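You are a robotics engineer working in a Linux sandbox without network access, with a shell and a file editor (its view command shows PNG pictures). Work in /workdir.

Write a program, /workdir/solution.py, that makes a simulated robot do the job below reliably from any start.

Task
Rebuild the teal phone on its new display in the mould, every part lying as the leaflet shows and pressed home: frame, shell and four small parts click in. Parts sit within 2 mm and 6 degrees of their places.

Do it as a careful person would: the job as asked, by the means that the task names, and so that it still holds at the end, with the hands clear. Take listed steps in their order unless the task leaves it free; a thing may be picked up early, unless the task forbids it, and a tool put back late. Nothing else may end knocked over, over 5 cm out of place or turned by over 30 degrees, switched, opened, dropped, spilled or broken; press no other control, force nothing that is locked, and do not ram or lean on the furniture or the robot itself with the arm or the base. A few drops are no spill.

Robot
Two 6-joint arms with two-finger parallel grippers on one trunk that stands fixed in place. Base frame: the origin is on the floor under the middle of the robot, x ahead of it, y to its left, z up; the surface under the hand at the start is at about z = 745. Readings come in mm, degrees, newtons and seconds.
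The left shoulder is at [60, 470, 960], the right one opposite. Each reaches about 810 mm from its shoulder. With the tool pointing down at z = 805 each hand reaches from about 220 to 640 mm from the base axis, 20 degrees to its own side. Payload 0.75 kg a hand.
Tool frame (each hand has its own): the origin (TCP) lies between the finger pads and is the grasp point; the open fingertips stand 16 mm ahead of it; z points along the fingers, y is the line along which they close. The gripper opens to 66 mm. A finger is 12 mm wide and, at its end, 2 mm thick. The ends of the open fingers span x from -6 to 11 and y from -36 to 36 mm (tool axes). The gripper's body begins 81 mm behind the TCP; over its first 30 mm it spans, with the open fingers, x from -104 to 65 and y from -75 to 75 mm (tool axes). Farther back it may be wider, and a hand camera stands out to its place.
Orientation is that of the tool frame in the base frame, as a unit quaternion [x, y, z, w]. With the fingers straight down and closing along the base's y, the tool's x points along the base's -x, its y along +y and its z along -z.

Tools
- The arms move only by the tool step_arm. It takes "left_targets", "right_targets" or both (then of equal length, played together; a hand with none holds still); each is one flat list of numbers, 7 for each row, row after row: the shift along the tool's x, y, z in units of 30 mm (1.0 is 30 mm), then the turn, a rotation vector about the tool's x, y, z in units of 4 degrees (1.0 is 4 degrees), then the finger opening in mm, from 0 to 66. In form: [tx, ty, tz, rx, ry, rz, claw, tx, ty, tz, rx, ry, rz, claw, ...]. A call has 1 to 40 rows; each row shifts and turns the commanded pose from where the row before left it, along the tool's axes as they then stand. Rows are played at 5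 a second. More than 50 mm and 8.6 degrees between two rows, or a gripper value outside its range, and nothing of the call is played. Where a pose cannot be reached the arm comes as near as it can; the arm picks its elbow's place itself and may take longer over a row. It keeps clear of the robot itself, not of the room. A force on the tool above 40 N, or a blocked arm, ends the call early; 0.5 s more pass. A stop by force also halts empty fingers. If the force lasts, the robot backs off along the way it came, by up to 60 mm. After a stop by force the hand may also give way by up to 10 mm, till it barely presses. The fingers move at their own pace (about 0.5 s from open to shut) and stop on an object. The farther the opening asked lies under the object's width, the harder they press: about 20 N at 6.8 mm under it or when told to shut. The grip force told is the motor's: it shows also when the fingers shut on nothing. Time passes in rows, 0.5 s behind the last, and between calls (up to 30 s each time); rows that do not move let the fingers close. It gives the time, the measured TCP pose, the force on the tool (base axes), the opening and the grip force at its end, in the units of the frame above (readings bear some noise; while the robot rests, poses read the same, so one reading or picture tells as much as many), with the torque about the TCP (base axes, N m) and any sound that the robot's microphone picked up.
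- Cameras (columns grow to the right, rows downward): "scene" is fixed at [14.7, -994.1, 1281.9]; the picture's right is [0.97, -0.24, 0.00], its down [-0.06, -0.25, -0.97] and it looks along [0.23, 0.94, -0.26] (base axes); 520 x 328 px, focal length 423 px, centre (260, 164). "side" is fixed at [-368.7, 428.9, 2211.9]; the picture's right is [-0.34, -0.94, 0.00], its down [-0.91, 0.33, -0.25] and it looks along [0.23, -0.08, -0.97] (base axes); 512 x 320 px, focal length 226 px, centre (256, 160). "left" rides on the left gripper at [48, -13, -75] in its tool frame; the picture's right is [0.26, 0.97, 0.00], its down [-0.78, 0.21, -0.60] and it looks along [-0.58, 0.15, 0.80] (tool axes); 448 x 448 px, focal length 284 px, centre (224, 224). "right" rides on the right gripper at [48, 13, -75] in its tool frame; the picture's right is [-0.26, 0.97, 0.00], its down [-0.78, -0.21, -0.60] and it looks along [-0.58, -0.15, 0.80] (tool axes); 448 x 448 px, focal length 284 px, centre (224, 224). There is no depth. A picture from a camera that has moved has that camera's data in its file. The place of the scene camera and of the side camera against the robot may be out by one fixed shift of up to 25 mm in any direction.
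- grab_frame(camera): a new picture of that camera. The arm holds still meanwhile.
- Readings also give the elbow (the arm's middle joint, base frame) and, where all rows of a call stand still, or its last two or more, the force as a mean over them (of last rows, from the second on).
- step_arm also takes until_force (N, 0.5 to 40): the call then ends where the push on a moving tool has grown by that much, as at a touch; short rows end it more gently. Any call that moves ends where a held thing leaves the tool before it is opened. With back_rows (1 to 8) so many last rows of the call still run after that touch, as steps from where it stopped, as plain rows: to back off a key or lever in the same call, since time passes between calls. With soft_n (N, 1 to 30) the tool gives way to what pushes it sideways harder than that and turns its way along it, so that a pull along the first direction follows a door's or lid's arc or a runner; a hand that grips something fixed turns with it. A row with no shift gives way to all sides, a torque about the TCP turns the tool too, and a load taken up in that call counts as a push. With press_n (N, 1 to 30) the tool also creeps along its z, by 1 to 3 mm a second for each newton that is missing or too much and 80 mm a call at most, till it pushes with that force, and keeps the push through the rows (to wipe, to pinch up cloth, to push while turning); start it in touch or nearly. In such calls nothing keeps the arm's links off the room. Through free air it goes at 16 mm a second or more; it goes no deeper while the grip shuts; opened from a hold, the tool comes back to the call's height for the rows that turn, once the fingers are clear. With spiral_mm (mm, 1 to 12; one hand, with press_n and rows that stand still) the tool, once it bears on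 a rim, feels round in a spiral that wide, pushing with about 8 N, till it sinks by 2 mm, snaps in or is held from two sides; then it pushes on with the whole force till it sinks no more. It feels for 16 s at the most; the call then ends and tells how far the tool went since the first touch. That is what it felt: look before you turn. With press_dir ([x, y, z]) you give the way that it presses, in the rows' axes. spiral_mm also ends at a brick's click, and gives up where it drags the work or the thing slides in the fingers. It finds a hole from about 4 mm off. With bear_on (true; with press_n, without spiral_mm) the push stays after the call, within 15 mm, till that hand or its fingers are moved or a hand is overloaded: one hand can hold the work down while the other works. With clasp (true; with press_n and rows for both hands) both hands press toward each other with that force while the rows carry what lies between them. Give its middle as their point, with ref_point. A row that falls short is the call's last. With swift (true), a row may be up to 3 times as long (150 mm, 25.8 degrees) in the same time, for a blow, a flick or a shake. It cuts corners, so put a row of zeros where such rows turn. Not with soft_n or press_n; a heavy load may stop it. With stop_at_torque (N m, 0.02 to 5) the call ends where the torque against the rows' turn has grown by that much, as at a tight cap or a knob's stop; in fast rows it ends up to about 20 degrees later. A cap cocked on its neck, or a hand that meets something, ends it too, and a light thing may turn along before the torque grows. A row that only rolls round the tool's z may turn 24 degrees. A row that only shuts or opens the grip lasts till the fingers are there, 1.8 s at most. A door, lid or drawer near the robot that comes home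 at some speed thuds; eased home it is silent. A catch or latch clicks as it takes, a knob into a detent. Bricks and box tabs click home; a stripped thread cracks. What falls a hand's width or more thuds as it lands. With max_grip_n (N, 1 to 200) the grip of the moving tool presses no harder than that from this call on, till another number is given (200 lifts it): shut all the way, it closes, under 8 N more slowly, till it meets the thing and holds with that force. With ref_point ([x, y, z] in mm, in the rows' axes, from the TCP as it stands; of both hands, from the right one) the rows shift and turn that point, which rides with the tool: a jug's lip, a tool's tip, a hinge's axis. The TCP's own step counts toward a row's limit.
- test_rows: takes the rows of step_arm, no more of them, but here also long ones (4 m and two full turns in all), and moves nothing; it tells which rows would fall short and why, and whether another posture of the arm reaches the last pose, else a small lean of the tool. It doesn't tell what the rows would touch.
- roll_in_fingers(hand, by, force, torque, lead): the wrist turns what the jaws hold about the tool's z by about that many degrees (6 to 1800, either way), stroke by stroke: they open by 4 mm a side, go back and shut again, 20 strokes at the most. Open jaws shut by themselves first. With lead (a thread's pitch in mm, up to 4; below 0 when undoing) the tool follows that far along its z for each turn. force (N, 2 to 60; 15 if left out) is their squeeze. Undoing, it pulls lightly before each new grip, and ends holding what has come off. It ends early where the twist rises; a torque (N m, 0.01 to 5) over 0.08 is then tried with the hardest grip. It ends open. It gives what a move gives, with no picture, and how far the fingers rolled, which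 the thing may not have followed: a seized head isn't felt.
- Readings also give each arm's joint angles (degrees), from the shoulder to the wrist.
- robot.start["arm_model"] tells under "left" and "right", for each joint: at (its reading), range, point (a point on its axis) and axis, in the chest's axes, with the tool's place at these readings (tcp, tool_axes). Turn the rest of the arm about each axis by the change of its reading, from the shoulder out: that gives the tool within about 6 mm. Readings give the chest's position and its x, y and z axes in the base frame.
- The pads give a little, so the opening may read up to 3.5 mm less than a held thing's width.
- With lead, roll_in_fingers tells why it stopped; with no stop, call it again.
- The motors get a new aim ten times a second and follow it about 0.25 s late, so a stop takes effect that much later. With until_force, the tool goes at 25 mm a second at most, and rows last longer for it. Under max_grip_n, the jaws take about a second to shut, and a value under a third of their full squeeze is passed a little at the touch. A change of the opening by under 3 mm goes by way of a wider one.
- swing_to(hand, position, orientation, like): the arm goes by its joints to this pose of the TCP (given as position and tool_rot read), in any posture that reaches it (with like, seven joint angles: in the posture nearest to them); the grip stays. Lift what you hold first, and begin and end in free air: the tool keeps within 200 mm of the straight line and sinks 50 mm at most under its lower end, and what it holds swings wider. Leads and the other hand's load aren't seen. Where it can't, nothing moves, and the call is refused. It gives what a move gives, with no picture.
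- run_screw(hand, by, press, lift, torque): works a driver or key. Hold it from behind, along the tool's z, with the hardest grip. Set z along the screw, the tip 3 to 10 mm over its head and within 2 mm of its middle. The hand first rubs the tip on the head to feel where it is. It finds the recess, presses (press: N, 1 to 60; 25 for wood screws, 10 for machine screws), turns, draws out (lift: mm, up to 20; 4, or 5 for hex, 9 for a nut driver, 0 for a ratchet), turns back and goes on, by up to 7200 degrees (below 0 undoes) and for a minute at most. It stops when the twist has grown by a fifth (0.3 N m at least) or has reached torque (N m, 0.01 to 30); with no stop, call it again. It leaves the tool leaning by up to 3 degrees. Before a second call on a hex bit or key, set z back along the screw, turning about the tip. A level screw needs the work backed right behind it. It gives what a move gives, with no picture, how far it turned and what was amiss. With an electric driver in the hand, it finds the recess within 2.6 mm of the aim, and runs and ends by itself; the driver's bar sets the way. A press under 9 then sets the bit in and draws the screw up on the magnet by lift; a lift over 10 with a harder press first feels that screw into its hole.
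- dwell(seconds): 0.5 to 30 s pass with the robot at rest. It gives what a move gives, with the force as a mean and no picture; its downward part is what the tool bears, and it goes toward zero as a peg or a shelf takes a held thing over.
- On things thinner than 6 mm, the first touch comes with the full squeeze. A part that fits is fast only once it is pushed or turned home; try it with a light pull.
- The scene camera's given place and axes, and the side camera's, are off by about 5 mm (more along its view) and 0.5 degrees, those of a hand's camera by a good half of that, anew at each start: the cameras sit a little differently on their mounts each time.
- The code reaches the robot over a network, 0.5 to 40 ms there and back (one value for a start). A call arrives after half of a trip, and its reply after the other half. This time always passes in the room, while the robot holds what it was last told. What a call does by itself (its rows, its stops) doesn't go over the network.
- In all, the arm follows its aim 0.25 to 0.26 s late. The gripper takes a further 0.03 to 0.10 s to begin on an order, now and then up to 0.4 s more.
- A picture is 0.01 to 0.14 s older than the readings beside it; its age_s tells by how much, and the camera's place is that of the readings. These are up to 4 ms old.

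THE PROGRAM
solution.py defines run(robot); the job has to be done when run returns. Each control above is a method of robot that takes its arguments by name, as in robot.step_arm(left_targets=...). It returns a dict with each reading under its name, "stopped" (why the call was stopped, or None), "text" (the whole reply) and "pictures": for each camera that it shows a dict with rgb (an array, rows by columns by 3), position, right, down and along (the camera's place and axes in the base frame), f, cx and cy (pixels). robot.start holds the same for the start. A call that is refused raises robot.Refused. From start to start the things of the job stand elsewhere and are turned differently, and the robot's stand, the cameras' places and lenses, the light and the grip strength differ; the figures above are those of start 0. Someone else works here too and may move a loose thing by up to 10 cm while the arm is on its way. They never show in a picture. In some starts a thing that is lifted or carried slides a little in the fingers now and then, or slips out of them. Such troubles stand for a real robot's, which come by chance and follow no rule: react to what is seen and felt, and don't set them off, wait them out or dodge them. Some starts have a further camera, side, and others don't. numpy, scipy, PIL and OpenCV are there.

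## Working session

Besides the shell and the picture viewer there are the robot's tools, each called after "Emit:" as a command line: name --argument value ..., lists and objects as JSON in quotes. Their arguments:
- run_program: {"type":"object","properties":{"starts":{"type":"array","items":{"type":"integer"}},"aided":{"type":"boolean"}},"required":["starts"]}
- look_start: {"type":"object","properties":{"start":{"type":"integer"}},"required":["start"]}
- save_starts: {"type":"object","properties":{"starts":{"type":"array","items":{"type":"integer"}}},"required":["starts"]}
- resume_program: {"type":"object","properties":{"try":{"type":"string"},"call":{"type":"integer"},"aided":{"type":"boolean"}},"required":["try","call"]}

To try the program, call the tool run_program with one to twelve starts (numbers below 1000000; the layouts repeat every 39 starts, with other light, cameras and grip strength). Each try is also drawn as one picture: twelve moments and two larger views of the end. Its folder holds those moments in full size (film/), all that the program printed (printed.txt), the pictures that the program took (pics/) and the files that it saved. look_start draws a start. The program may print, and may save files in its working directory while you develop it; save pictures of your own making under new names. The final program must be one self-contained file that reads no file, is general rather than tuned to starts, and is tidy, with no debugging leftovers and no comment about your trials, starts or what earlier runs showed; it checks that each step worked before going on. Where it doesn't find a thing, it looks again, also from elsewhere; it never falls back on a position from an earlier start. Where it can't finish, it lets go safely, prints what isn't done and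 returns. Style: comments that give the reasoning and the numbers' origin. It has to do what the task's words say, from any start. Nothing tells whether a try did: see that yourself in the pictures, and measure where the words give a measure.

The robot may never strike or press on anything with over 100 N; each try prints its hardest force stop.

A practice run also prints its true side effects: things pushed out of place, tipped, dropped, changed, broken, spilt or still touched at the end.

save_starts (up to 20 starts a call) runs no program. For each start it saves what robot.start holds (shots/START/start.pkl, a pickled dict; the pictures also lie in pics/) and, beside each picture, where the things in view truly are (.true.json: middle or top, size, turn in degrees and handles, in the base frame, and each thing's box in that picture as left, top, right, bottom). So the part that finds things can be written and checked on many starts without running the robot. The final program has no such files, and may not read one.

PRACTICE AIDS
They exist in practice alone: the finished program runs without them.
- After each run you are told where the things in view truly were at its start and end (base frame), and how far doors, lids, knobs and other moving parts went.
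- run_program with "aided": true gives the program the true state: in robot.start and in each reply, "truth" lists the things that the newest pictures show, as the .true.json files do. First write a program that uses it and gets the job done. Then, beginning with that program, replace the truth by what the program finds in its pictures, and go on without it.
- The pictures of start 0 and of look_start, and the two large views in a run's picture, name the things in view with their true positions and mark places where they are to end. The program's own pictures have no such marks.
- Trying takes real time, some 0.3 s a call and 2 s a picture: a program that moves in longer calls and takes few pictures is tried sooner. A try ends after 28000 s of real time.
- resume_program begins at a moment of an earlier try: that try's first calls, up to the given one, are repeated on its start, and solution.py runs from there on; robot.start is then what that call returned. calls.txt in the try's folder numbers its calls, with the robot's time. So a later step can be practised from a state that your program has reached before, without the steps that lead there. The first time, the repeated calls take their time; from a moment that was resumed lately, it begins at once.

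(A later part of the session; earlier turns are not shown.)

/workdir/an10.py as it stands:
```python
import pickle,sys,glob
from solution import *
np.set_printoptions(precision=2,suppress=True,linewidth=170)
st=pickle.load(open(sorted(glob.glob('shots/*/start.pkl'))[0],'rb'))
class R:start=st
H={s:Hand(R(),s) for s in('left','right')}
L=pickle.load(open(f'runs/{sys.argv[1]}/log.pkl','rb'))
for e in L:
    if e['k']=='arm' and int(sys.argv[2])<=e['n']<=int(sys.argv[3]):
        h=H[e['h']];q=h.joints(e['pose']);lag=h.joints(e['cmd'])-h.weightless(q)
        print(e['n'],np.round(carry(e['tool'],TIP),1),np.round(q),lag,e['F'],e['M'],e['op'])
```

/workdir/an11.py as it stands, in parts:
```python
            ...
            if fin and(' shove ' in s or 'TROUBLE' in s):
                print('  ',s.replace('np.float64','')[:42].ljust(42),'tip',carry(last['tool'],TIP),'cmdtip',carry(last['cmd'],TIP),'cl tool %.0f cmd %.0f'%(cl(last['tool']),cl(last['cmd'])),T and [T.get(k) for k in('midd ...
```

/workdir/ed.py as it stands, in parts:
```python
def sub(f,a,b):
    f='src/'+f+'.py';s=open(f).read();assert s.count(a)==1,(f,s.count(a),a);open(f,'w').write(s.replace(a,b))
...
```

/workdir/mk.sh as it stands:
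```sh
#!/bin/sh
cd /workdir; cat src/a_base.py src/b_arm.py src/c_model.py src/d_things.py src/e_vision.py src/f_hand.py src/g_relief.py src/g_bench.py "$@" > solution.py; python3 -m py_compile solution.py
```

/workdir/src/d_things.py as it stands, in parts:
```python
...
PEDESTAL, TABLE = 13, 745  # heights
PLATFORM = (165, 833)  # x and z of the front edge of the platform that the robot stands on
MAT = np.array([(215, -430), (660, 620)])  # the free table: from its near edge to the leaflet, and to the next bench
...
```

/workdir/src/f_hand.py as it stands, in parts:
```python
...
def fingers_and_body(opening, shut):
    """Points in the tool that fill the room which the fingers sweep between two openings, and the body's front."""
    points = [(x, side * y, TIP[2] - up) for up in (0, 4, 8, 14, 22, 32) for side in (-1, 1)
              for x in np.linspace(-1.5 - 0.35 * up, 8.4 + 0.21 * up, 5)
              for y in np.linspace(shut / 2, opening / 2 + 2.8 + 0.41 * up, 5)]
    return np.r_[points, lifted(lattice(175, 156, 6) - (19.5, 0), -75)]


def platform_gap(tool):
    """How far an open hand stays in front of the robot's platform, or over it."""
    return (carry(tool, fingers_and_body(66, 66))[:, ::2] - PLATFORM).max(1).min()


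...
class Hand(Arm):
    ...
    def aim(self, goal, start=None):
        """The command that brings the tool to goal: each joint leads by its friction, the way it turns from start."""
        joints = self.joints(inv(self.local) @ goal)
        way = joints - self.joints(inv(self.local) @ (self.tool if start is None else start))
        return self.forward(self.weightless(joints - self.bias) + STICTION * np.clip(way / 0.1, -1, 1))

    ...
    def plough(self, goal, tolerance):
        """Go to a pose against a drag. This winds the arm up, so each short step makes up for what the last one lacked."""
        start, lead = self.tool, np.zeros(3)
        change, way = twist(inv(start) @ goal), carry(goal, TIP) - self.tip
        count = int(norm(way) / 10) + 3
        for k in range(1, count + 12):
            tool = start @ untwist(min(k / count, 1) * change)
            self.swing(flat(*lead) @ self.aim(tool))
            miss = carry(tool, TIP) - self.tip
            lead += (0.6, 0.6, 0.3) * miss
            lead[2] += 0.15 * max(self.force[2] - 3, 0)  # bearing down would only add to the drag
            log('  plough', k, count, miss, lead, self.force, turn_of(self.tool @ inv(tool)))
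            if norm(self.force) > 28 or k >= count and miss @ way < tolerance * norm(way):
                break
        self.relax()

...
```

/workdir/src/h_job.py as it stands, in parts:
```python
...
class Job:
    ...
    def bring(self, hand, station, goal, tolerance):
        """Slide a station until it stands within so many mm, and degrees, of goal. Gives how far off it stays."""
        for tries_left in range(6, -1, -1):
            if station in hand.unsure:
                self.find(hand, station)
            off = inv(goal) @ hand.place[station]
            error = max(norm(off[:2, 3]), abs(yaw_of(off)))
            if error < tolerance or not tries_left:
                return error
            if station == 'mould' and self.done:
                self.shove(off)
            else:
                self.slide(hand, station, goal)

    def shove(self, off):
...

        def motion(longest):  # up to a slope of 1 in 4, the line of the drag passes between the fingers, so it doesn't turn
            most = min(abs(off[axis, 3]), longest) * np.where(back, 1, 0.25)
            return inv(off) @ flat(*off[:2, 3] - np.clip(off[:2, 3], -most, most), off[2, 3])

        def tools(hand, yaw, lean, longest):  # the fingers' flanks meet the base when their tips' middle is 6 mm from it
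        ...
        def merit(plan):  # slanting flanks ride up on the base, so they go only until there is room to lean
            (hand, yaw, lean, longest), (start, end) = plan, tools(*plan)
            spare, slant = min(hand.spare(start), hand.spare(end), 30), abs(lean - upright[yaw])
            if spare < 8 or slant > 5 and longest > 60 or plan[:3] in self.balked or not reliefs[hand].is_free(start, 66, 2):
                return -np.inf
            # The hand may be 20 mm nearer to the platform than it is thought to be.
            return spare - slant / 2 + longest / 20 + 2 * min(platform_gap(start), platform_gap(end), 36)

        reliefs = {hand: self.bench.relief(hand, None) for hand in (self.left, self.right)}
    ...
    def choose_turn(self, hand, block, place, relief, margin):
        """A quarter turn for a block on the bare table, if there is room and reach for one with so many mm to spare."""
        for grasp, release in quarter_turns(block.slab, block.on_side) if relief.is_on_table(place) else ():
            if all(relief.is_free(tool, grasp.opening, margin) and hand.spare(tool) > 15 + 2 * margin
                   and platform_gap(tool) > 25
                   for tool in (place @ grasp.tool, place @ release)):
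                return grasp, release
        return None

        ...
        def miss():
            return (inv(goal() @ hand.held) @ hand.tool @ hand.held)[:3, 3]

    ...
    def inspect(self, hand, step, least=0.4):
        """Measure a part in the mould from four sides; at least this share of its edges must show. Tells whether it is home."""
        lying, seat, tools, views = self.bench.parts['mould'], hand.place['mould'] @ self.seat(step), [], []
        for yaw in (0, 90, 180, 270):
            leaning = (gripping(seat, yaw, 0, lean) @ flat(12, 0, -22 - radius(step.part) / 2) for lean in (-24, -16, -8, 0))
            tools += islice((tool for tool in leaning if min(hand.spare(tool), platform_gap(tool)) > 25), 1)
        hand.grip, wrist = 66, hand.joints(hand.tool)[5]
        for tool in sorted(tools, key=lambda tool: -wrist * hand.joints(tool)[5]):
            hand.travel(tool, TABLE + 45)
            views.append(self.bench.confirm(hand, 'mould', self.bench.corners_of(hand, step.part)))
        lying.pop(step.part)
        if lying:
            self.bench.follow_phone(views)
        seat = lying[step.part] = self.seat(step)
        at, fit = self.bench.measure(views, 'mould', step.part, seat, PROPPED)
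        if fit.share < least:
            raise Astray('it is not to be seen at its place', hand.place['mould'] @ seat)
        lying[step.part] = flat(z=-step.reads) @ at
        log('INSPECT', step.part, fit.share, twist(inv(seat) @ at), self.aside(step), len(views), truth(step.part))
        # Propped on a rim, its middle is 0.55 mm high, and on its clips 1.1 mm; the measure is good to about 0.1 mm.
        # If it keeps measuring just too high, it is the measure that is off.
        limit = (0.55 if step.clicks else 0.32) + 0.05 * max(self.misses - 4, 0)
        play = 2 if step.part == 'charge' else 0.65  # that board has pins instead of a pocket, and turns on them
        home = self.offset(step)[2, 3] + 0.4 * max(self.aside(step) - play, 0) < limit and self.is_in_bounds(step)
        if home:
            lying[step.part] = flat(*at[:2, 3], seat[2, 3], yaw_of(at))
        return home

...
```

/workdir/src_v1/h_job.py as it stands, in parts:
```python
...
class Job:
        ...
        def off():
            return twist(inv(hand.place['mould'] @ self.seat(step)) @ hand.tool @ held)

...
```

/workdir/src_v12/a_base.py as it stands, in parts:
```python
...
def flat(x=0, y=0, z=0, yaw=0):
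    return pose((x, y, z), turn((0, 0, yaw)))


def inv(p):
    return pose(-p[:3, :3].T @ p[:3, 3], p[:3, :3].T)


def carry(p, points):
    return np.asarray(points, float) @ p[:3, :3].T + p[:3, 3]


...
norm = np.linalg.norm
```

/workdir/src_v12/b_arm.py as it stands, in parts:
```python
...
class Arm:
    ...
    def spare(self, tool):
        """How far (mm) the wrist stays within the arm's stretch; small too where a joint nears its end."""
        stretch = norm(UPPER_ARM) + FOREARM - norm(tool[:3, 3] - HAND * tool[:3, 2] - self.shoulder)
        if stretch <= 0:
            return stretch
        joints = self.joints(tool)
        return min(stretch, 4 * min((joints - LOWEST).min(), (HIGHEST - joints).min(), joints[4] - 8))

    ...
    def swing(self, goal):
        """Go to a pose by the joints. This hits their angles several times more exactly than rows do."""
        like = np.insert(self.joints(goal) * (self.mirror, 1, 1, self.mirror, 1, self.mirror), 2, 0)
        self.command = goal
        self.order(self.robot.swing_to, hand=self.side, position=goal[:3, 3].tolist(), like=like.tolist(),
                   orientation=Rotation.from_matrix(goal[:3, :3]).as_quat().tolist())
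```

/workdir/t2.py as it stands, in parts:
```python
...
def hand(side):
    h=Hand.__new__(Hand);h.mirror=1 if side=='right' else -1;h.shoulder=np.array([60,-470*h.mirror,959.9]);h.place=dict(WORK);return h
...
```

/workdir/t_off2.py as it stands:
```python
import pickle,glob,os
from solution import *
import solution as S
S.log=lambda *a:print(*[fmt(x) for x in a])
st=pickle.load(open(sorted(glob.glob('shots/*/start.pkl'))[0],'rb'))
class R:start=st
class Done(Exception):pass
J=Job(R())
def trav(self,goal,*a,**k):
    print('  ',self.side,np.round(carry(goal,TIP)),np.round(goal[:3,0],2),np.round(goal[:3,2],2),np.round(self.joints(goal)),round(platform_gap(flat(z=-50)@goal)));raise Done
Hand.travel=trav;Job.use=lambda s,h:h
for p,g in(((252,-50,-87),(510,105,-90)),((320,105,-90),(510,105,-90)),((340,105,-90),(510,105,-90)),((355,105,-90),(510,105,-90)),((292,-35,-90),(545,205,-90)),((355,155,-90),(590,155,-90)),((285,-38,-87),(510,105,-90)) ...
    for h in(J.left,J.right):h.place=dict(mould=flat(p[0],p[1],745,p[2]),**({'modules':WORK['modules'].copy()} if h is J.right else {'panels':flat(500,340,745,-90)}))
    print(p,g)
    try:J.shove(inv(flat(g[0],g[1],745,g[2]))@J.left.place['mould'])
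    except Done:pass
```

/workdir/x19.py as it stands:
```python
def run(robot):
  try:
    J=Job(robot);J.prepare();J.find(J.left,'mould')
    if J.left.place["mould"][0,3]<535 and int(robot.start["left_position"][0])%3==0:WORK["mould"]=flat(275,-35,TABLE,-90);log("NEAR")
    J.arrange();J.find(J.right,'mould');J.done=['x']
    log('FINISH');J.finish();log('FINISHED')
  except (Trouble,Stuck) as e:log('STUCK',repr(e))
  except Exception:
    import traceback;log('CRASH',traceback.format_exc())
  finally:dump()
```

```bash
cd /workdir; for d in runs/044_*; do echo $d; grep -hE "shove|TROUBLE|NEAR|FINISH|SHOVE|CRASH|STUCK" $d/log.txt | sed 's/np.float64//' | cut -c1-170; cat $d/printed.txt | tail -3; done; grep -h plough runs/044_start10/log.txt | cut -c1-130
```

```text
runs/044_start1
87 103s FINISH
96 114s shove right ((0.0), 10, 160) -inf [233.0 -247.5] 4.46 -0.20 [327.9 -129.4 749.4] 85.00 78.42
139 152s shove left ((0.0), 10, 320) -inf [72.6 -248.0] 0.39 0.00 [298.5 25.6 749.6] 57.85 55.53
167 176s shove left ((90.0), 20, 60) -inf [-1.53 -247.8] -1.95 -1.01 [230.7 207.4 747.7] 35.16 34.38
189 194s shove left ((90.0), 5, 60) -inf [1.77 -217.7] -2.65 0.20 [262.2 203.5 748.8] 39.38 37.96
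197 201s TROUBLE bring stopped (left hand): the force on the tool passed its limit at 40 N (the readings are from after the stop); the commanded pose is now the measured 
215 217s shove left ((90.0), -20, 320) -inf [4.30 -177.1] -2.44 -0.93 [302.3 200.8 748.1] 44.26 37.43
268 267s FINISHED
Trouble: stopped (left hand): the force on the tool passed its limit at 40 N (the readings are from after the stop); the commanded pose is now the measured one.
runs/044_start10
85 93s FINISH
94 101s shove right ((180.0), -20, 320) -inf [155.0 -234.5] 0.04 -0.73 [264.1 -145.6 748.4] 24.16 23.61
132 135s shove left ((90.0), 20, 60) -inf [-0.72 -230.5] -3.52 0.24 [224.4 122.7 749.9] 29.26 28.62
159 158s shove left ((90.0), 10, 60) -inf [2.36 -206.8] -3.95 0.13 [248.1 120.8 749.6] 33.65 28.74
189 186s shove left ((-90.0), 10, 320) -inf [-9.80 -118.1] -1.97 -0.28 [337.0 131.5 749.9] 49.19 39.46
235 233s FINISHED
runs/044_start4
25 24s NEAR
84 96s FINISH
93 105s shove right ((180.0), -20, 320) -inf [149.7 -239.2] 2.40 0.21 [266.3 -139.1 749.8] 24.52 24.02
134 145s shove left ((-90.0), -20, 60) -inf [-1.26 -238.3] -1.78 -0.36 [203.0 115.6 749.8] 20.28 21.45
166 174s shove left ((90.0), 0, 60) -inf [-2.31 -175.9] -1.40 0.20 [267.0 114.2 750.5] 38.20 36.29
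192 200s shove left ((-90.0), 10, 320) -inf [-3.35 -111.6] -2.34 0.17 [331.0 116.5 750.3] 41.58 39.44
238 248s FINISHED
runs/044_start8
83 96s FINISH
92 107s shove right ((0.0), 10, 320) -inf [197.0 -223.4] 1.81 -0.07 [281.8 -143.0 748.8] 40.10 39.58
138 148s shove left ((90.0), 20, 60) -inf [-0.09 -218.4] 0.18 0.19 [223.5 163.1 750.6] 31.72 29.72
164 170s shove left ((90.0), -5, 60) -inf [1.05 -171.7] -1.31 -0.72 [269.3 163.6 750.1] 33.42 31.06
193 197s shove left ((-90.0), 10, 320) -inf [0.04 -103.6] -0.79 0.05 [338.3 163.3 750.9] 50.92 46.79
239 246s FINISHED
95 102s   plough 1 20 [0.38 1.86 1.58] [0.23 1.12 0.47] [-3.50 -4.20 0.90] [-0.17 -0.04 -0.09]
96 102s   plough 2 20 [-1.19 4.60 2.46] [-0.49 3.88 1.36] [-3.20 -8.50 4.00] [-0.57 -0.03 -0.08]
97 103s   plough 3 20 [-3.12 4.73 2.26] [-2.36 6.72 2.04] [-2.10 -7.10 0.40] [-0.92 0.15 -0.45]
98 104s   plough 4 20 [-2.00 2.92 2.27] [-3.56 8.47 2.72] [-3.20 -9.70 1.60] [-0.82 0.52 -0.53]
99 104s   plough 5 20 [-1.93 0.78 1.79] [-4.72 8.93 3.26] [-2.60 -7.50 2.50] [-0.89 0.40 -0.62]
100 105s   plough 6 20 [-0.39 -0.56 0.88] [-4.95 8.60 3.52] [-3.30 -10.5 2.00] [-0.80 0.24 -0.47]
101 106s   plough 7 20 [0.64 -0.53 0.45] [-4.56 8.28 3.66] [-3.00 -7.80 1.80] [-0.70 0.10 -0.49]
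102 107s   plough 8 20 [0.20 -0.28 -0.09] [-4.45 8.11 3.63] [-2.00 -9.10 1.70] [-0.75 -0.09 -0.18]
103 108s   plough 9 20 [0.33 -0.17 1.02] [-4.25 8.01 4.09] [-2.90 -10.8 4.00] [-0.84 -0.09 0.41]
104 108s   plough 10 20 [0.45 -0.06 0.28] [-3.98 7.97 4.17] [-3.40 -9.70 1.50] [-1.08 -0.05 0.35]
105 109s   plough 11 20 [-1.01 -0.48 -0.01] [-4.58 7.68 4.17] [-2.80 -9.70 2.70] [-0.60 -0.19 0.43]
106 110s   plough 12 20 [0.82 -0.10 -0.18] [-4.09 7.62 4.12] [-3.40 -10.3 1.80] [-0.55 -0.05 0.23]
107 110s   plough 13 20 [0.46 0.23 0.11] [-3.81 7.76 4.15] [-2.70 -9.70 2.10] [-0.51 0.04 0.34]
108 111s   plough 14 20 [-0.56 0.61 0.08] [-4.15 8.13 4.17] [-3.40 -10.7 2.60] [-0.72 -0.10 0.34]
109 112s   plough 15 20 [-0.37 0.55 -0.03] [-4.37 8.46 4.17] [-3.80 -7.90 1.80] [-0.75 0.09 0.40]
110 113s   plough 16 20 [-1.51 -0.42 -0.09] [-5.28 8.21 4.14] [-2.80 -10.2 2.50] [-0.94 0.11 0.44]
111 114s   plough 17 20 [-0.14 -0.50 -0.06] [-5.36 7.91 4.12] [-2.80 -10.3 0.90] [-0.72 0.07 0.37]
112 114s   plough 18 20 [-0.85 -0.21 -0.14] [-5.87 7.78 4.08] [-3.40 -8.90 1.40] [-0.53 -0.44 0.12]
113 115s   plough 19 20 [0.64 -0.26 -0.04] [-5.49 7.63 4.07] [-3.80 -9.50 1.10] [-0.56 -0.25 0.18]
114 116s   plough 20 20 [-1.03 0.31 -0.13] [-6.11 7.81 4.03] [-3.20 -10.5 2.10] [-1.02 -0.12 0.08]
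133 136s   plough 1 10 [5.83 -0.33 0.58] [3.50 -0.20 0.17] [-6.70 6.00 1.40] [0.47 0.42 -0.64]
134 137s   plough 2 10 [10.2 0.96 -0.37] [9.62 0.38 0.57] [-10.5 8.80 6.40] [0.64 0.96 -1.21]
135 137s   plough 3 10 [10.4 5.60 -1.63] [15.9 3.74 0.95] [-13.5 7.60 8.80] [0.85 1.22 -1.49]
136 138s   plough 4 10 [4.94 3.39 -3.96] [18.8 5.77 -0.24] [-6.20 -0.40 -3.30] [0.13 0.84 -1.69]
137 139s   plough 5 10 [5.71 3.58 -5.70] [22.3 7.92 0.33] [-16.4 10.8 18.2] [0.30 1.39 -2.46]
138 140s   plough 6 10 [11.5 3.51 -6.01] [29.2 10.0 0.99] [-19.6 8.40 19.4] [0.52 1.84 -3.17]
160 159s   plough 1 10 [2.57 -0.65 0.92] [1.54 -0.39 0.27] [-5.30 5.40 2.30] [0.17 0.11 -0.08]
161 160s   plough 2 10 [9.63 -0.21 1.03] [7.32 -0.52 0.88] [-10.1 9.60 5.00] [0.91 0.70 -0.75]
162 161s   plough 3 10 [9.00 5.14 0.12] [12.7 2.57 1.41] [-12.3 6.40 6.30] [0.42 0.96 -1.17]
163 161s   plough 4 10 [1.25 5.25 -4.10] [13.5 5.72 0.18] [-10.3 5.60 2.30] [-0.08 0.29 -1.37]
164 162s   plough 5 10 [7.80 5.04 -4.26] [18.1 8.74 0.59] [-12.9 5.00 14.2] [0.08 0.86 -1.90]
165 163s   plough 6 10 [11.5 5.78 -4.90] [25.1 12.2 0.99] [-17.8 5.20 15.5] [0.34 1.40 -2.97]
166 164s   plough 7 10 [1.49 5.56 -5.44] [26.0 15.5 0.65] [-15.8 2.30 11.6] [-0.33 1.13 -3.04]
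167 164s   plough 8 10 [8.43 5.38 -5.35] [31.0 18.8 1.00] [-18.7 3.70 16.0] [-0.35 1.14 -3.59]
168 165s   plough 9 10 [-2.19 1.94 -5.84] [29.7 19.9 0.83] [-14.6 1.70 13.6] [-0.39 1.16 -3.11]
169 166s   plough 10 10 [4.65 1.76 -5.75] [32.5 21.0 1.21] [-17.0 3.60 17.0] [-0.41 1.17 -3.66]
170 167s   plough 11 10 [4.38 1.65 -5.74] [35.1 22.0 1.24] [-18.5 1.70 14.7] [-0.27 1.39 -3.65]
171 167s   plough 12 10 [2.30 1.05 -5.83] [36.5 22.6 1.27] [-19.2 2.50 14.8] [-0.12 1.49 -3.41]
172 168s   plough 13 10 [-26.4 -18.0 -5.70] [20.6 11.8 -0.41] [-3.40 0.20 3.20] [-0.16 0.49 -1.33]
190 186s   plough 1 15 [0.73 -1.11 1.59] [0.44 -0.66 0.48] [-4.90 5.50 1.90] [0.18 0.13 -0.09]
191 187s   plough 2 15 [7.77 1.55 2.02] [5.10 0.27 1.08] [-8.00 5.20 1.90] [0.48 0.54 -0.25]
192 188s   plough 3 15 [8.24 4.04 1.86] [10.0 2.69 1.85] [-8.80 4.40 4.40] [0.54 0.77 -1.00]
193 189s   plough 4 15 [5.29 5.07 1.65] [13.2 5.73 2.34] [-9.60 6.50 1.90] [0.56 0.78 -1.41]
194 190s   plough 5 15 [1.05 2.30 0.89] [13.8 7.11 2.61] [-9.10 4.10 1.20] [0.22 0.85 -1.53]
195 190s   plough 6 15 [0.30 0.68 0.60] [14.0 7.52 2.79] [-8.20 5.10 2.00] [0.39 0.74 -1.48]
196 191s   plough 7 15 [-1.17 -0.66 0.02] [13.3 7.13 2.80] [-8.50 4.80 0.60] [0.18 0.54 -1.13]
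197 192s   plough 8 15 [-0.55 -0.70 0.20] [13.0 6.71 2.85] [-9.90 6.20 1.40] [0.13 0.56 -1.22]
198 192s   plough 9 15 [0.58 0.35 -0.23] [13.3 6.92 2.78] [-11.3 5.90 2.80] [0.30 0.65 -1.14]
199 193s   plough 10 15 [0.69 1.62 0.01] [13.8 7.89 2.79] [-11.3 5.40 2.80] [0.47 0.63 -1.06]
200 194s   plough 11 15 [0.18 0.71 0.26] [13.9 8.32 2.88] [-10.8 5.80 3.10] [0.43 0.88 -0.89]
201 195s   plough 12 15 [-0.28 0.72 -0.14] [13.7 8.76 2.83] [-10.3 5.10 1.90] [0.25 0.90 -0.74]
202 196s   plough 13 15 [-0.79 1.37 -0.09] [13.2 9.57 2.81] [-11.5 5.80 1.50] [0.20 0.80 -0.80]
203 196s   plough 14 15 [-0.17 -1.31 -0.32] [13.1 8.79 2.71] [-8.80 4.70 1.90] [0.03 0.74 -0.92]
204 197s   plough 15 15 [0.81 0.48 0.07] [13.6 9.08 2.73] [-12.5 5.80 1.90] [0.11 0.85 -1.06]
```

```bash
cd /workdir; python3 an10.py 044_start10 93 120 | cut -c1-150; python3 an10.py 044_start1 166 200 | cut -c1-150; diff src_v11/h_job.py src_v12/h_job.py | sed -n 1,110p | grep "^<" | cut -c1-150
```

```text
93 [ 264.5 -145.6  749.7] [ 51.  23. 126.  38.  18. -79.] [ 0.2   0.72  0.15  0.47 -0.29 -0.44] [0.6 0.4 2.6] [-0.09  0.19  0.12] 66.0
94 [ 264.1 -145.6  748.4] [ 51.  23. 126.  39.  18. -79.] [ 0.2   0.68  0.08  0.27 -0.2  -0.23] [-0.4 -1.2  3. ] [-0.07  0.18  0.11] 66.0
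95 [ 265.5 -139.1  746.9] [ 52.  24. 125.  37.  18. -77.] [ 0.18  0.78 -0.61 -0.28  0.47  0.37] [-3.5 -4.2  0.9] [ 0.08 -0.14 -0.1 ] 66.0
96 [ 268.9 -133.6  746. ] [ 52.  25. 123.  35.  19. -74.] [ 0.61  0.75 -0.85  0.25  0.4   0.34] [-3.2 -8.5  4. ] [-0.01 -0.24 -0.07] 66.0
97 [ 272.7 -125.4  746.3] [ 52.  26. 121.  32.  20. -70.] [ 1.12  0.69 -0.78  0.87  0.07 -0.17] [-2.1 -7.1  0.4] [ 0.03 -0.17  0.01] 66.0
98 [ 273.5 -115.2  746.3] [ 53.  27. 118.  31.  21. -68.] [ 1.47  0.59 -0.79  0.05 -0.21  0.93] [-3.2 -9.7  1.6] [ 0.08 -0.2  -0.09] 66.0
99 [ 275.2 -104.8  746.8] [ 54.  28. 116.  29.  22. -65.] [ 1.45  0.51 -0.62  0.32 -0.47  0.58] [-2.6 -7.5  2.5] [ 0.2  -0.14 -0.13] 66.0
100 [275.5 -95.2 747.8] [ 55.  29. 115.  27.  22. -63.] [ 1.27  0.58 -0.66  0.29 -0.32  0.34] [ -3.3 -10.5   2. ] [-0.13 -0.15 -0.1 ] 66.0
101 [276.4 -86.9 748.2] [ 55.  29. 113.  26.  23. -61.] [ 1.09  0.69 -0.88  0.21  0.06  0.29] [-3.  -7.8  1.8] [ 0.09 -0.15 -0.02] 66.0
102 [278.7 -78.8 748.8] [ 56.  30. 111.  24.  23. -60.] [ 1.02  0.77 -0.88  0.55  0.26  0.26] [-2.  -9.1  1.7] [ 0.1  -0.13  0.04] 66.0
103 [280.4 -70.6 747.7] [ 56.  31. 109.  23.  24. -59.] [ 1.03  0.58 -0.75  0.42  0.08  0.95] [ -2.9 -10.8   4. ] [ 0.01 -0.17  0.05] 66.0
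104 [282.1 -62.4 748.5] [ 57.  32. 107.  22.  25. -56.] [ 0.91  0.62 -0.63  0.96 -0.26  0.33] [-3.4 -9.7  1.5] [ 0.16 -0.15  0.1 ] 66.0
105 [285.4 -53.7 748.8] [ 57.  33. 105.  22.  26. -56.] [ 1.08  0.66 -0.81  0.05 -0.04  1.38] [-2.8 -9.7  2.7] [ 0.01 -0.16  0.2 ] 66.0
106 [285.4 -45.7 749. ] [ 57.  34. 103.  21.  27. -55.] [ 0.97  0.79 -1.03 -0.11  0.34  1.48] [ -3.4 -10.3   1.8] [-0.04 -0.07  0.11] 66.0
107 [287.6 -37.8 748.8] [ 58.  35. 101.  20.  28. -54.] [ 1.02  0.79 -1.09 -0.38  0.31  1.86] [-2.7 -9.7  2.1] [ 0.04 -0.09  0.07] 66.0
108 [290.5 -29.8 748.9] [ 58.  36.  99.  19.  29. -52.] [ 1.01  0.81 -1.04 -0.01  0.22  1.39] [ -3.4 -10.7   2.6] [ 0.07 -0.1   0.07] 66.0
109 [292.2 -21.5 749. ] [ 58.  37.  96.  18.  30. -51.] [ 1.11  0.81 -0.99 -0.07 -0.02  1.67] [-3.8 -7.9  1.8] [ 0.18 -0.16  0.07] 66.0
110 [295.2 -12.2 749.1] [ 59.  39.  94.  17.  31. -49.] [ 1.16  0.61 -0.47  0.26 -0.78  1.41] [ -2.8 -10.2   2.5] [-0.05 -0.05  0.18] 66.0
111 [295.6  -3.8 749.1] [ 59.  40.  92.  17.  32. -48.] [ 1.1   0.69 -0.71 -0.03 -0.43  1.57] [ -2.8 -10.3   0.9] [ 0.08 -0.07  0.08] 66.0
112 [298.2   4.2 749.2] [ 60.  41.  90.  16.  32. -47.] [ 0.98  0.88 -1.12  0.38  0.34  1.09] [-3.4 -8.9  1.4] [ 0.19 -0.06  0.03] 66.0
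113 [298.6  12.6 749.2] [ 60.  42.  87.  15.  33. -46.] [ 0.93  0.88 -1.11  0.21  0.48  1.01] [-3.8 -9.5  1.1] [ 0.22 -0.11  0.03] 66.0
114 [302.1  20.3 749.3] [ 60.  43.  84.  14.  35. -44.] [ 0.92  0.69 -0.55  0.73 -0.3   0.62] [ -3.2 -10.5   2.1] [ 0.2  -0.09  0.06] 66.0
115 [301.6  20.4 749.4] [ 60.  43.  84.  14.  35. -44.] [-0.06  0.04 -0.05  0.02  0.03 -0.07] [-2.2 -2.8 -0.6] [ 0.17 -0.07 -0.02] 66.0
116 [302.5  20.5 752.3] [ 60.  43.  84.  14.  36. -44.] [-0.   -0.93  0.    0.25  0.11  0.02] [ 2.9  4.7 -4.6] [ 0.11 -0.1  -0.02] 66.0
117 [302.9  21.2 757.3] [ 60.  42.  84.  14.  36. -44.] [ 0.02 -0.77 -0.02  0.24  0.16 -0.02] [ 2.   3.5 -4.1] [ 0.16 -0.06 -0.06] 66.0
118 [303.5  23.7 799.2] [ 60.  38.  83.  12.  41. -42.] [ 0.02 -0.85 -0.33  0.13  0.34 -0.24] [-0.2  0.6 -5.1] [ 0.18 -0.08 -0.06] 66.0
119 [ 327.1 -420.3  933. ] [ 10. -11. 125.  -2.  65.   8.] [-0.08 -1.14  0.35 -0.06  0.22  0.17] [ 5.7  1.3 -1. ] [ 0.1  -0.19  0.01] 66.0
120 [282.3 160.3 959.1] [-54.   7.  98.  -5.  76.   2.] [-0.17  0.43 -0.59 -0.16  0.27  0.13] [-3.7  4.7 -2. ] [-0.13 -0.14  0.02] 65.7
166 [231.4 207.4 749.1] [-47.  28. 117. -16.  49. -27.] [-0.16  0.88  0.26 -0.21 -0.28  0.2 ] [0.4 0.  2.5] [ 0.14  0.13 -0.07] 65.6
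167 [230.7 207.4 747.7] [-47.  28. 117. -16.  49. -27.] [-0.08  0.85  0.15 -0.15 -0.13  0.21] [ 0.4 -0.3  3.1] [ 0.17  0.11 -0.1 ] 65.6
168 [231.4 208.2 747. ] [-47.  29. 116. -16.  50. -27.] [ 0.72  0.71 -0.62  0.17 -0.37 -0.11] [-7.3  5.7  3.2] [-0.13 -0.09  0.1 ] 65.5
169 [235.9 205.7 748.4] [-47.  29. 115. -15.  51. -27.] [ 1.56  1.   -1.04  0.28 -0.63  0.15] [-11.6   7.4   9.4] [-0.29 -0.13  0.19] 65.6
170 [242.8 202.4 749.9] [-46.  30. 112. -15.  53. -27.] [ 2.36  1.03 -1.1   0.63 -1.28  0.7 ] [-15.5   6.4  13.4] [0.07 0.13 0.06] 65.6
171 [257.2 200.  751.4] [-45.  31. 110. -14.  54. -26.] [ 2.44  0.85 -0.82  0.78 -0.94  0.37] [-13.1   3.7   8.5] [ 0.19 -0.19  0.26] 65.6
172 [267.2 202.7 753.1] [-43.  31. 109. -14.  54. -25.] [ 2.1  -0.   -0.46  0.94 -0.75 -0.11] [-7.3  0.4 -1.6] [-0.09 -0.31  0.1 ] 65.6
173 [268.4 203.2 753.5] [-43.  31. 109. -14.  55. -25.] [ 2.58  1.92 -1.18  1.2  -0.94 -0.14] [-17.2   5.3  22.2] [-0.41 -0.03  0.09] 65.6
174 [268.1 202.4 753.9] [-43.  31. 109. -14.  56. -25.] [-0.04 -0.21  0.38  0.23 -0.56 -0.13] [ 3.2 -3.3  0.9] [-0.05  0.2   0.04] 65.6
175 [269.8 201.1 758.2] [-43.  31. 109. -14.  55. -25.] [-0.03 -0.64  0.18  0.18 -0.03 -0.15] [ 3.4 -3.4 -4.4] [-0.01  0.04  0.02] 65.6
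176 [270.6 201.  802.5] [-43.  25. 108. -13.  62. -27.] [-0.11 -0.88 -0.24  0.15  0.07 -0.11] [ 0.2 -0.8 -3.4] [-0.11 -0.09  0.07] 65.6
177 [304.  231.5 960.9] [-45.  -1. 106.   2.  72.   1.] [ 0.02 -0.83 -0.17  0.01  0.2   0.27] [ 2.2 -1.8 -2.1] [-0.15 -0.11  0.05] 65.6
179 [300.1 220.3 882.3] [-46.   7. 114.   2.  58.   3.] [-0.13  0.57 -0.01  0.   -0.08  0.1 ] [-0.7 -1.3  3. ] [ 0.2   0.11 -0.01] 65.6
181 [261.4 205.3 797.5] [-50.  17. 120.  -3.  45. -39.] [ 0.01  0.7   0.25 -0.   -0.29  0.14] [ 0.4 -1.3  2.8] [ 0.15  0.07 -0.05] 65.6
183 [267.  203.2 768.6] [-50.  22. 119.  -3.  41. -38.] [ 0.25  0.66 -0.27 -0.1  -0.77  0.32] [-3.3  3.6  2.7] [ 0.09  0.19 -0.01] 65.6
184 [267.  202.9 762.4] [-50.  22. 119.  -3.  40. -38.] [-0.18  0.74  0.46 -0.15 -0.49  0.33] [ 1.2 -1.8  3. ] [ 0.21  0.07 -0.06] 65.6
185 [266.  203.2 757.2] [-50.  23. 120.  -4.  39. -38.] [-0.25  0.55  0.48 -0.14 -0.31  0.25] [ 1.5 -0.2  2.2] [ 0.17  0.12 -0.05] 65.6
186 [264.2 203.4 753.8] [-50.  24. 120.  -4.  38. -38.] [-0.25  0.63  0.52 -0.15 -0.43  0.04] [ 1.4 -0.6  1.6] [ 0.17  0.1  -0.09] 65.6
187 [262.2 203.5 750.6] [-50.  24. 120.  -4.  37. -38.] [-0.17  0.67  0.33  0.   -0.2  -0.01] [ 0.6 -1.   3. ] [ 0.16  0.11 -0.05] 65.6
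188 [262.2 203.6 749.8] [-50.  24. 120.  -4.  37. -38.] [-0.18  0.72  0.33 -0.   -0.25 -0.02] [ 1.1 -1.1  1.9] [ 0.2   0.14 -0.05] 65.6
189 [262.2 203.5 748.8] [-50.  24. 120.  -4.  37. -38.] [-0.17  0.69  0.38 -0.   -0.26 -0.01] [ 1.1 -0.6  2.9] [ 0.17  0.11 -0.09] 65.6
190 [267.2 204.9 747.1] [-49.  25. 119.  -4.  38. -37.] [ 0.28  0.63 -0.42  0.13 -0.16 -0.03] [-5.6  4.1  3.1] [-0.08 -0.13 -0.05] 65.6
191 [269.8 202.3 747. ] [-49.  26. 118.  -4.  39. -37.] [ 1.18  0.66 -0.71  0.31 -0.46  0.42] [-11.3   5.5   4.6] [ 0.05 -0.07  0.26] 65.6
192 [279.1 199.7 747.5] [-48.  26. 116.  -4.  40. -36.] [ 1.73  0.77 -0.98  0.48 -0.38  0.3 ] [-9.1  4.6  2.9] [-0.08 -0.25  0.03] 65.6
193 [293.1 199.4 747.8] [-47.  27. 114.  -3.  41. -35.] [ 1.62  0.58 -0.54  0.36 -0.4   0.06] [-11.7   2.9   5.5] [-0.09 -0.03  0.01] 65.6
194 [300.1 201.2 749.9] [-46.  27. 114.  -4.  41. -34.] [ 1.59 -0.62 -0.88  0.51  0.02 -0.2 ] [-5.2  0.  -4.5] [ 0.01 -0.01  0.04] 65.6
195 [306.2 200.5 752.4] [-45.  28. 112.  -4.  42. -33.] [ 1.76  1.4  -0.97  0.84 -0.9  -0.56] [-17.   10.3  18.8] [-0.62 -0.01 -0.05] 65.7
196 [309.9 198.4 753.4] [-45.  28. 111.  -4.  44. -33.] [ 2.49  1.47 -1.21  1.07 -1.08 -0.17] [-18.8   6.   19.6] [ 0.67 -0.01  0.34] 65.7
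197 [310.9 197.4 753.8] [-45.  29. 110.  -4.  44. -33.] [ 3.68  2.   -2.52  1.46 -0.58  0.28] [ 2.5 -3.1  4.3] [0.1  0.22 0.03] 65.6
198 [304.6 201.9 802.2] [-45.  22. 109.  -4.  53. -33.] [ 0.02 -0.72 -0.37  0.2   0.28 -0.29] [ 0.4  0.2 -3.8] [-0.13 -0.1  -0.01] 65.7
199 [278.5 232.1 961.6] [-48.  -4. 110.   2.  72.   1.] [-0.15 -1.1   0.29 -0.03  0.17  0.18] [ 4.  -4.1 -1.1] [-0.18 -0.1   0.01] 65.7
<          Step('jack', 'frame', (52.3, 20.05, 1.3), 0, 2, 1.1, 0, -0.05, False),
<         def track(longest):  # the mould goes the way that it faces, so it is steered aside, by some 15 degrees at most
<             way = min(abs(off[axis, 3]), longest)
<             most = np.where(back, way, max(way - 40, 0) / 4)
<             shift = -np.clip(off[:2, 3], -most, most)
<             heading = np.degrees(np.arctan((back[1] * shift[0] - back[0] * shift[1]) / (0.8 * way)))
<             return [inv(off) @ flat(*off[:2, 3] + share * shift, off[2, 3], heading * (share < 1)) for share in (0.2, 0.8, 1)]
<                     for place, gap in zip([np.eye(4)] + track(longest), (16, 6, 6, 6))]
<             (hand, yaw, lean, longest), stops = plan, tools(*plan)
<             spare, slant = min(30, *map(hand.spare, stops)), abs(lean - upright[yaw])
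<             fit = spare > 8 and (slant <= 5 or longest < 60) and reliefs[hand].is_free(stops[0], 66, 2)
<         plan = max(product(reliefs, upright, range(-20, 21, 5), (55, 160, 320)), key=merit)
<         start, *stops = tools(*plan)
<         log('shove', hand.side, plan[1:], merit(plan), off[:2, 3], yaw_of(off), left)
<         hand.plough(stops, 2)
<             either.place['mould'] = either.place['mould'] @ track(plan[-1])[-1]
<         if part == 'charge' and grasp and self.is_near_seat(step) and self.offset(step)[2, 3] < 0.6 and self.misses % 4:
<         hand.plough([hand.place['mould'] @ self.seat(step) @ inv(level(hand.tool @ hand.held)) @ hand.tool], 0.3)
<         home = self.offset(step)[2, 3] + 0.4 * max(self.aside(step) - 0.65, 0) < limit
<                 beside, turned = self.error(step)
<                 if beside < 1.8 and turned < 5.5 and self.offset(step)[2, 3] < 0.8:  # the task's bounds, less the measure's error
```

```bash
cd /workdir; cat > e16.py <<'E'
from ed import *
sub('d_things',"PLATFORM = (165, 833)  # x and z of the front edge of the platform that the robot stands on","PLATFORM = (180, 833)  # x and z of the front edge of the robot's platform, with 15 mm added for the waist's unknown error")
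sub('h_job','''        def motion(longest):  # up to a slope of 1 in 4, the line of the drag passes between the fingers, so it doesn't turn
            most = min(abs(off[axis, 3]), longest) * np.where(back, 1, 0.25)
            return inv(off) @ flat(*off[:2, 3] - np.clip(off[:2, 3], -most, most), off[2, 3])
''','''        def motion(longest):
            return inv(off) @ flat(*off[:2, 3] - back * min(abs(off[axis, 3]), longest), off[2, 3])
''')
sub('h_job','''            # The hand may be 20 mm nearer to the platform than it is thought to be.
            return spare - slant / 2 + longest / 20 + 2 * min(platform_gap(start), platform_gap(end), 36)
''','''            return spare - slant / 2 + longest / 20 + 2 * min(platform_gap(start), platform_gap(end), 0)
''')
sub('h_job','if min(hand.spare(tool), platform_gap(tool)) > 25), 1)','if hand.spare(tool) > 25 and platform_gap(tool) > 5), 1)')
sub('h_job','''hand.spare(tool) > 15 + 2 * margin
                   and platform_gap(tool) > 25
''','''hand.spare(tool) > 15 + 2 * margin and platform_gap(tool) > 0
''')
sub('f_hand','''    """How far an open hand stays in front of the robot's platform, or over it."""
    return (carry(tool, fingers_and_body(66, 66))[:, ::2] - PLATFORM).max(1).min()
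''','''    """How much farther an open hand stays from the robot's platform than the 18 mm at which moves begin to be refused."""
    return (carry(tool, fingers_and_body(66, 66))[:, ::2] - PLATFORM).max(1).min() - 18
''')
sub('h_job','for tries_left in range(6, -1, -1):\n            if station in hand.unsure','for tries_left in range(9, -1, -1):\n            if station in hand.unsure')
sub('f_hand','self.swing(flat(*lead) @ self.aim(tool))','self.swing(flat(*lead) @ self.aim(tool, start))')
sub('f_hand','''            lead[2] += 0.15 * max(self.force[2] - 3, 0)  # bearing down would only add to the drag
''','''            if miss[2] > -0.5:  # bearing on the table would only add to the drag
                lead[2] += 0.15 * max(self.force[2] - 6, 0)
''')
sub('f_hand','if norm(self.force) > 28 or k >= count and','if norm(self.force) > 25 or miss[2] < -5 or k >= count and')
sub('f_hand','''makes up for what the last one lacked."""''','''makes up for what the last one lacked.

        It ends early where the hand jams or rides up."""''')
sub('h_job','plan[1:], merit(plan), off','plan[1:], off')
E
python3 e16.py; ./mk.sh src/h_job.py src/z_dev.py x19.py; sed -i 's/^for p,g in((/for p,g in(((275,105,-90),(510,105,-90)),((290,105,-90),(510,105,-90)),((262,-50,-88),(510,105,-90)),(/' t_off2.py;  python3 t_off2.py; grep -n -B8 -A6 "hand.plough(hand" src/h_job.py
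```

```text
(275, 105, -90) (510, 105, -90)
   left [206. 105. 801.] [ 0.94  0.   -0.34] [-0.34 -0.   -0.94] [-59.  28. 102. -19.  62. 132.] 1
(290, 105, -90) (510, 105, -90)
   left [221. 105. 801.] [ 0.97  0.   -0.26] [-0.26 -0.   -0.97] [-60.  27. 102. -15.  59. 129.] 1
(262, -50, -88) (510, 105, -90)
   right [ 266. -154.  801.] [-0.03  0.98  0.17] [-0.01  0.17 -0.98] [ 53.  16. 121.  11.  36. 133.] -7
(252, -50, -87) (510, 105, -90)
   right [ 257. -154.  801.] [-0.05  1.   -0.  ] [ 0. -0. -1.] [ 58.  19. 115.   0.  46. 145.] -9
(320, 105, -90) (510, 105, -90)
   left [251. 105. 801.] [ 0.98  0.   -0.17] [-0.17 -0.   -0.98] [-58.  28. 100. -10.  58. 127.] 2
(340, 105, -90) (510, 105, -90)
   left [271. 105. 801.] [-1.    0.   -0.09] [ 0.09  0.   -1.  ] [-62.  25. 104.   6.  49. -66.] 4
(355, 105, -90) (510, 105, -90)
   left [286. 105. 801.] [-0.94  0.   -0.34] [ 0.34  0.   -0.94] [-67.  24. 109.  28.  42. -87.] -1
(292, -35, -90) (545, 205, -90)
   right [ 292. -139.  801.] [ 0.   -0.94 -0.34] [-0.    0.34 -0.94] [ 48.  18. 120.  27.  30. -64.] 19
(355, 155, -90) (590, 155, -90)
   left [286. 155. 801.] [-0.97  0.   -0.26] [ 0.26  0.   -0.97] [-61.  18. 118.  21.  39. -77.] 5
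(285, -38, -87) (510, 105, -90)
   right [ 290. -142.  801.] [-0.05  0.99  0.09] [-0.    0.09 -1.  ] [ 53.  21. 112.   5.  44. 137.] 15
(268, -50, -87) (510, 155, -90)
   right [ 273. -154.  801.] [ 0.05 -0.96 -0.26] [-0.01  0.26 -0.97] [ 51.  16. 122.  19.  32. -58.] 0
(300, 105, -90) (510, 105, -90)
   left [231. 105. 801.] [-0.98  0.    0.17] [-0.17  0.   -0.98] [-60.  27. 102. -10.  57. -54.] -1
(310, 100, -90) (545, 105, -90)
   left [241. 100. 801.] [ 1.    0.   -0.09] [-0.09 -0.   -1.  ] [-62.  26. 103.  -5.  54. 121.] -4
(262, 155, -92) (510, 155, -90)
   left [193. 157. 801.] [-0.97  0.03  0.26] [-0.26  0.01 -0.97] [-59.  20. 116. -15.  54. -46.] -11
(350, 20, -70) (285, -38, -90)
   left [415.  44. 801.] [-0.94 -0.34  0.09] [-0.08 -0.03 -1.  ] [-48.  52.  53.  -5.  76. -67.] 141
(285, 20, -90) (285, -38, -90)
   left [285. 124. 801.] [ 0.   -0.98  0.17] [ 0.   -0.17 -0.98] [ -54.   21.  113.   -9.   39. -137.] 12
(500, 80, -90) (510, 105, -90)
NO SHOVE [25.0 -10.0]
336-            self.lay_down(hand, goal @ inv(hand.held))
337-
338-    def straighten(self, hand, step, grasp):
339-        """Turn a board back that has been shoved against its pins. It jams on them, so lifting it would lift the phone."""
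340-        if not grasp or self.misses > 8:
341-            raise Stuck('the charging board is jammed on its pins')
342-        beyond = self.seat(step) @ flat(yaw=-yaw_of(self.offset(step)))  # wrist and pads give by about as much
343-        self.pick(hand, step.part, grasp)
344:        hand.plough(hand.place['mould'] @ beyond @ inv(level(hand.tool @ hand.held)) @ hand.tool, 0.3)
345-        self.let_go(hand, step)
346-
347-    def turn_over(self, hand, part, place, grasp, release):
348-        """Turn a part by a quarter where it lies: from its back onto its side, or from there face up."""
349-        log('turn', part, place[:3, 3], yaw_of(place), yaw_of(grasp.tool), hand.joints(place @ grasp.tool), hand.joints(place @ release))
350-        self.bench.survey(hand, part, np.array([place[:2, 3]] * 2))
```

```bash
cd /workdir; sed -i 's/^    print(p,g)/    print(p,g);J.balked.clear()/' t_off2.py;  python3 t_off2.py | paste - - | cut -c1-170
```

```text
(275, 105, -90) (510, 105, -90)	   left [206. 105. 801.] [ 0.94  0.   -0.34] [-0.34 -0.   -0.94] [-59.  28. 102. -19.  62. 132.] 1
(290, 105, -90) (510, 105, -90)	   left [221. 105. 801.] [ 0.97  0.   -0.26] [-0.26 -0.   -0.97] [-60.  27. 102. -15.  59. 129.] 1
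(262, -50, -88) (510, 105, -90)	   right [ 266. -154.  801.] [-0.03  0.98  0.17] [-0.01  0.17 -0.98] [ 53.  16. 121.  11.  36. 133.] -7
(252, -50, -87) (510, 105, -90)	   right [ 257. -154.  801.] [-0.05  1.   -0.  ] [ 0. -0. -1.] [ 58.  19. 115.   0.  46. 145.] -9
(320, 105, -90) (510, 105, -90)	   left [251. 105. 801.] [ 0.98  0.   -0.17] [-0.17 -0.   -0.98] [-58.  28. 100. -10.  58. 127.] 2
(340, 105, -90) (510, 105, -90)	   left [271. 105. 801.] [-1.    0.   -0.09] [ 0.09  0.   -1.  ] [-62.  25. 104.   6.  49. -66.] 4
(355, 105, -90) (510, 105, -90)	   left [286. 105. 801.] [-0.94  0.   -0.34] [ 0.34  0.   -0.94] [-67.  24. 109.  28.  42. -87.] -1
(292, -35, -90) (545, 205, -90)	   right [ 292. -139.  801.] [ 0.   -0.94 -0.34] [-0.    0.34 -0.94] [ 48.  18. 120.  27.  30. -64.] 19
(355, 155, -90) (590, 155, -90)	   left [286. 155. 801.] [-0.94  0.   -0.34] [ 0.34  0.   -0.94] [-64.  18. 120.  31.  37. -87.] -1
(285, -38, -87) (510, 105, -90)	   right [ 290. -142.  801.] [-0.05  0.98  0.17] [-0.01  0.17 -0.98] [ 51.  19. 115.  11.  39. 130.] 15
(268, -50, -87) (510, 155, -90)	   right [ 273. -154.  801.] [ 0.05 -0.94 -0.34] [-0.02  0.34 -0.94] [ 49.  15. 125.  30.  29. -69.] 0
(300, 105, -90) (510, 105, -90)	   left [231. 105. 801.] [ 0.97  0.   -0.26] [-0.26 -0.   -0.97] [-59.  28. 101. -15.  60. 130.] 3
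(310, 100, -90) (545, 105, -90)	   left [241. 100. 801.] [ 0.98  0.   -0.17] [-0.17 -0.   -0.98] [-60.  28. 100. -10.  58. 126.] 1
(262, 155, -92) (510, 155, -90)	   left [193. 157. 801.] [ 0.94 -0.03 -0.34] [-0.34  0.01 -0.94] [-57.  21. 114. -19.  58. 137.] -11
(350, 20, -70) (285, -38, -90)	   left [415.  44. 801.] [-0.93 -0.34  0.17] [-0.16 -0.06 -0.98] [-46.  54.  50.  -9.  80. -64.] 149
(285, 20, -90) (285, -38, -90)	   left [285. 124. 801.] [ 0.   -0.98  0.17] [ 0.   -0.17 -0.98] [ -54.   21.  113.   -9.   39. -137.] 12
(500, 80, -90) (510, 105, -90)	NO SHOVE [25.0 -10.0]
```

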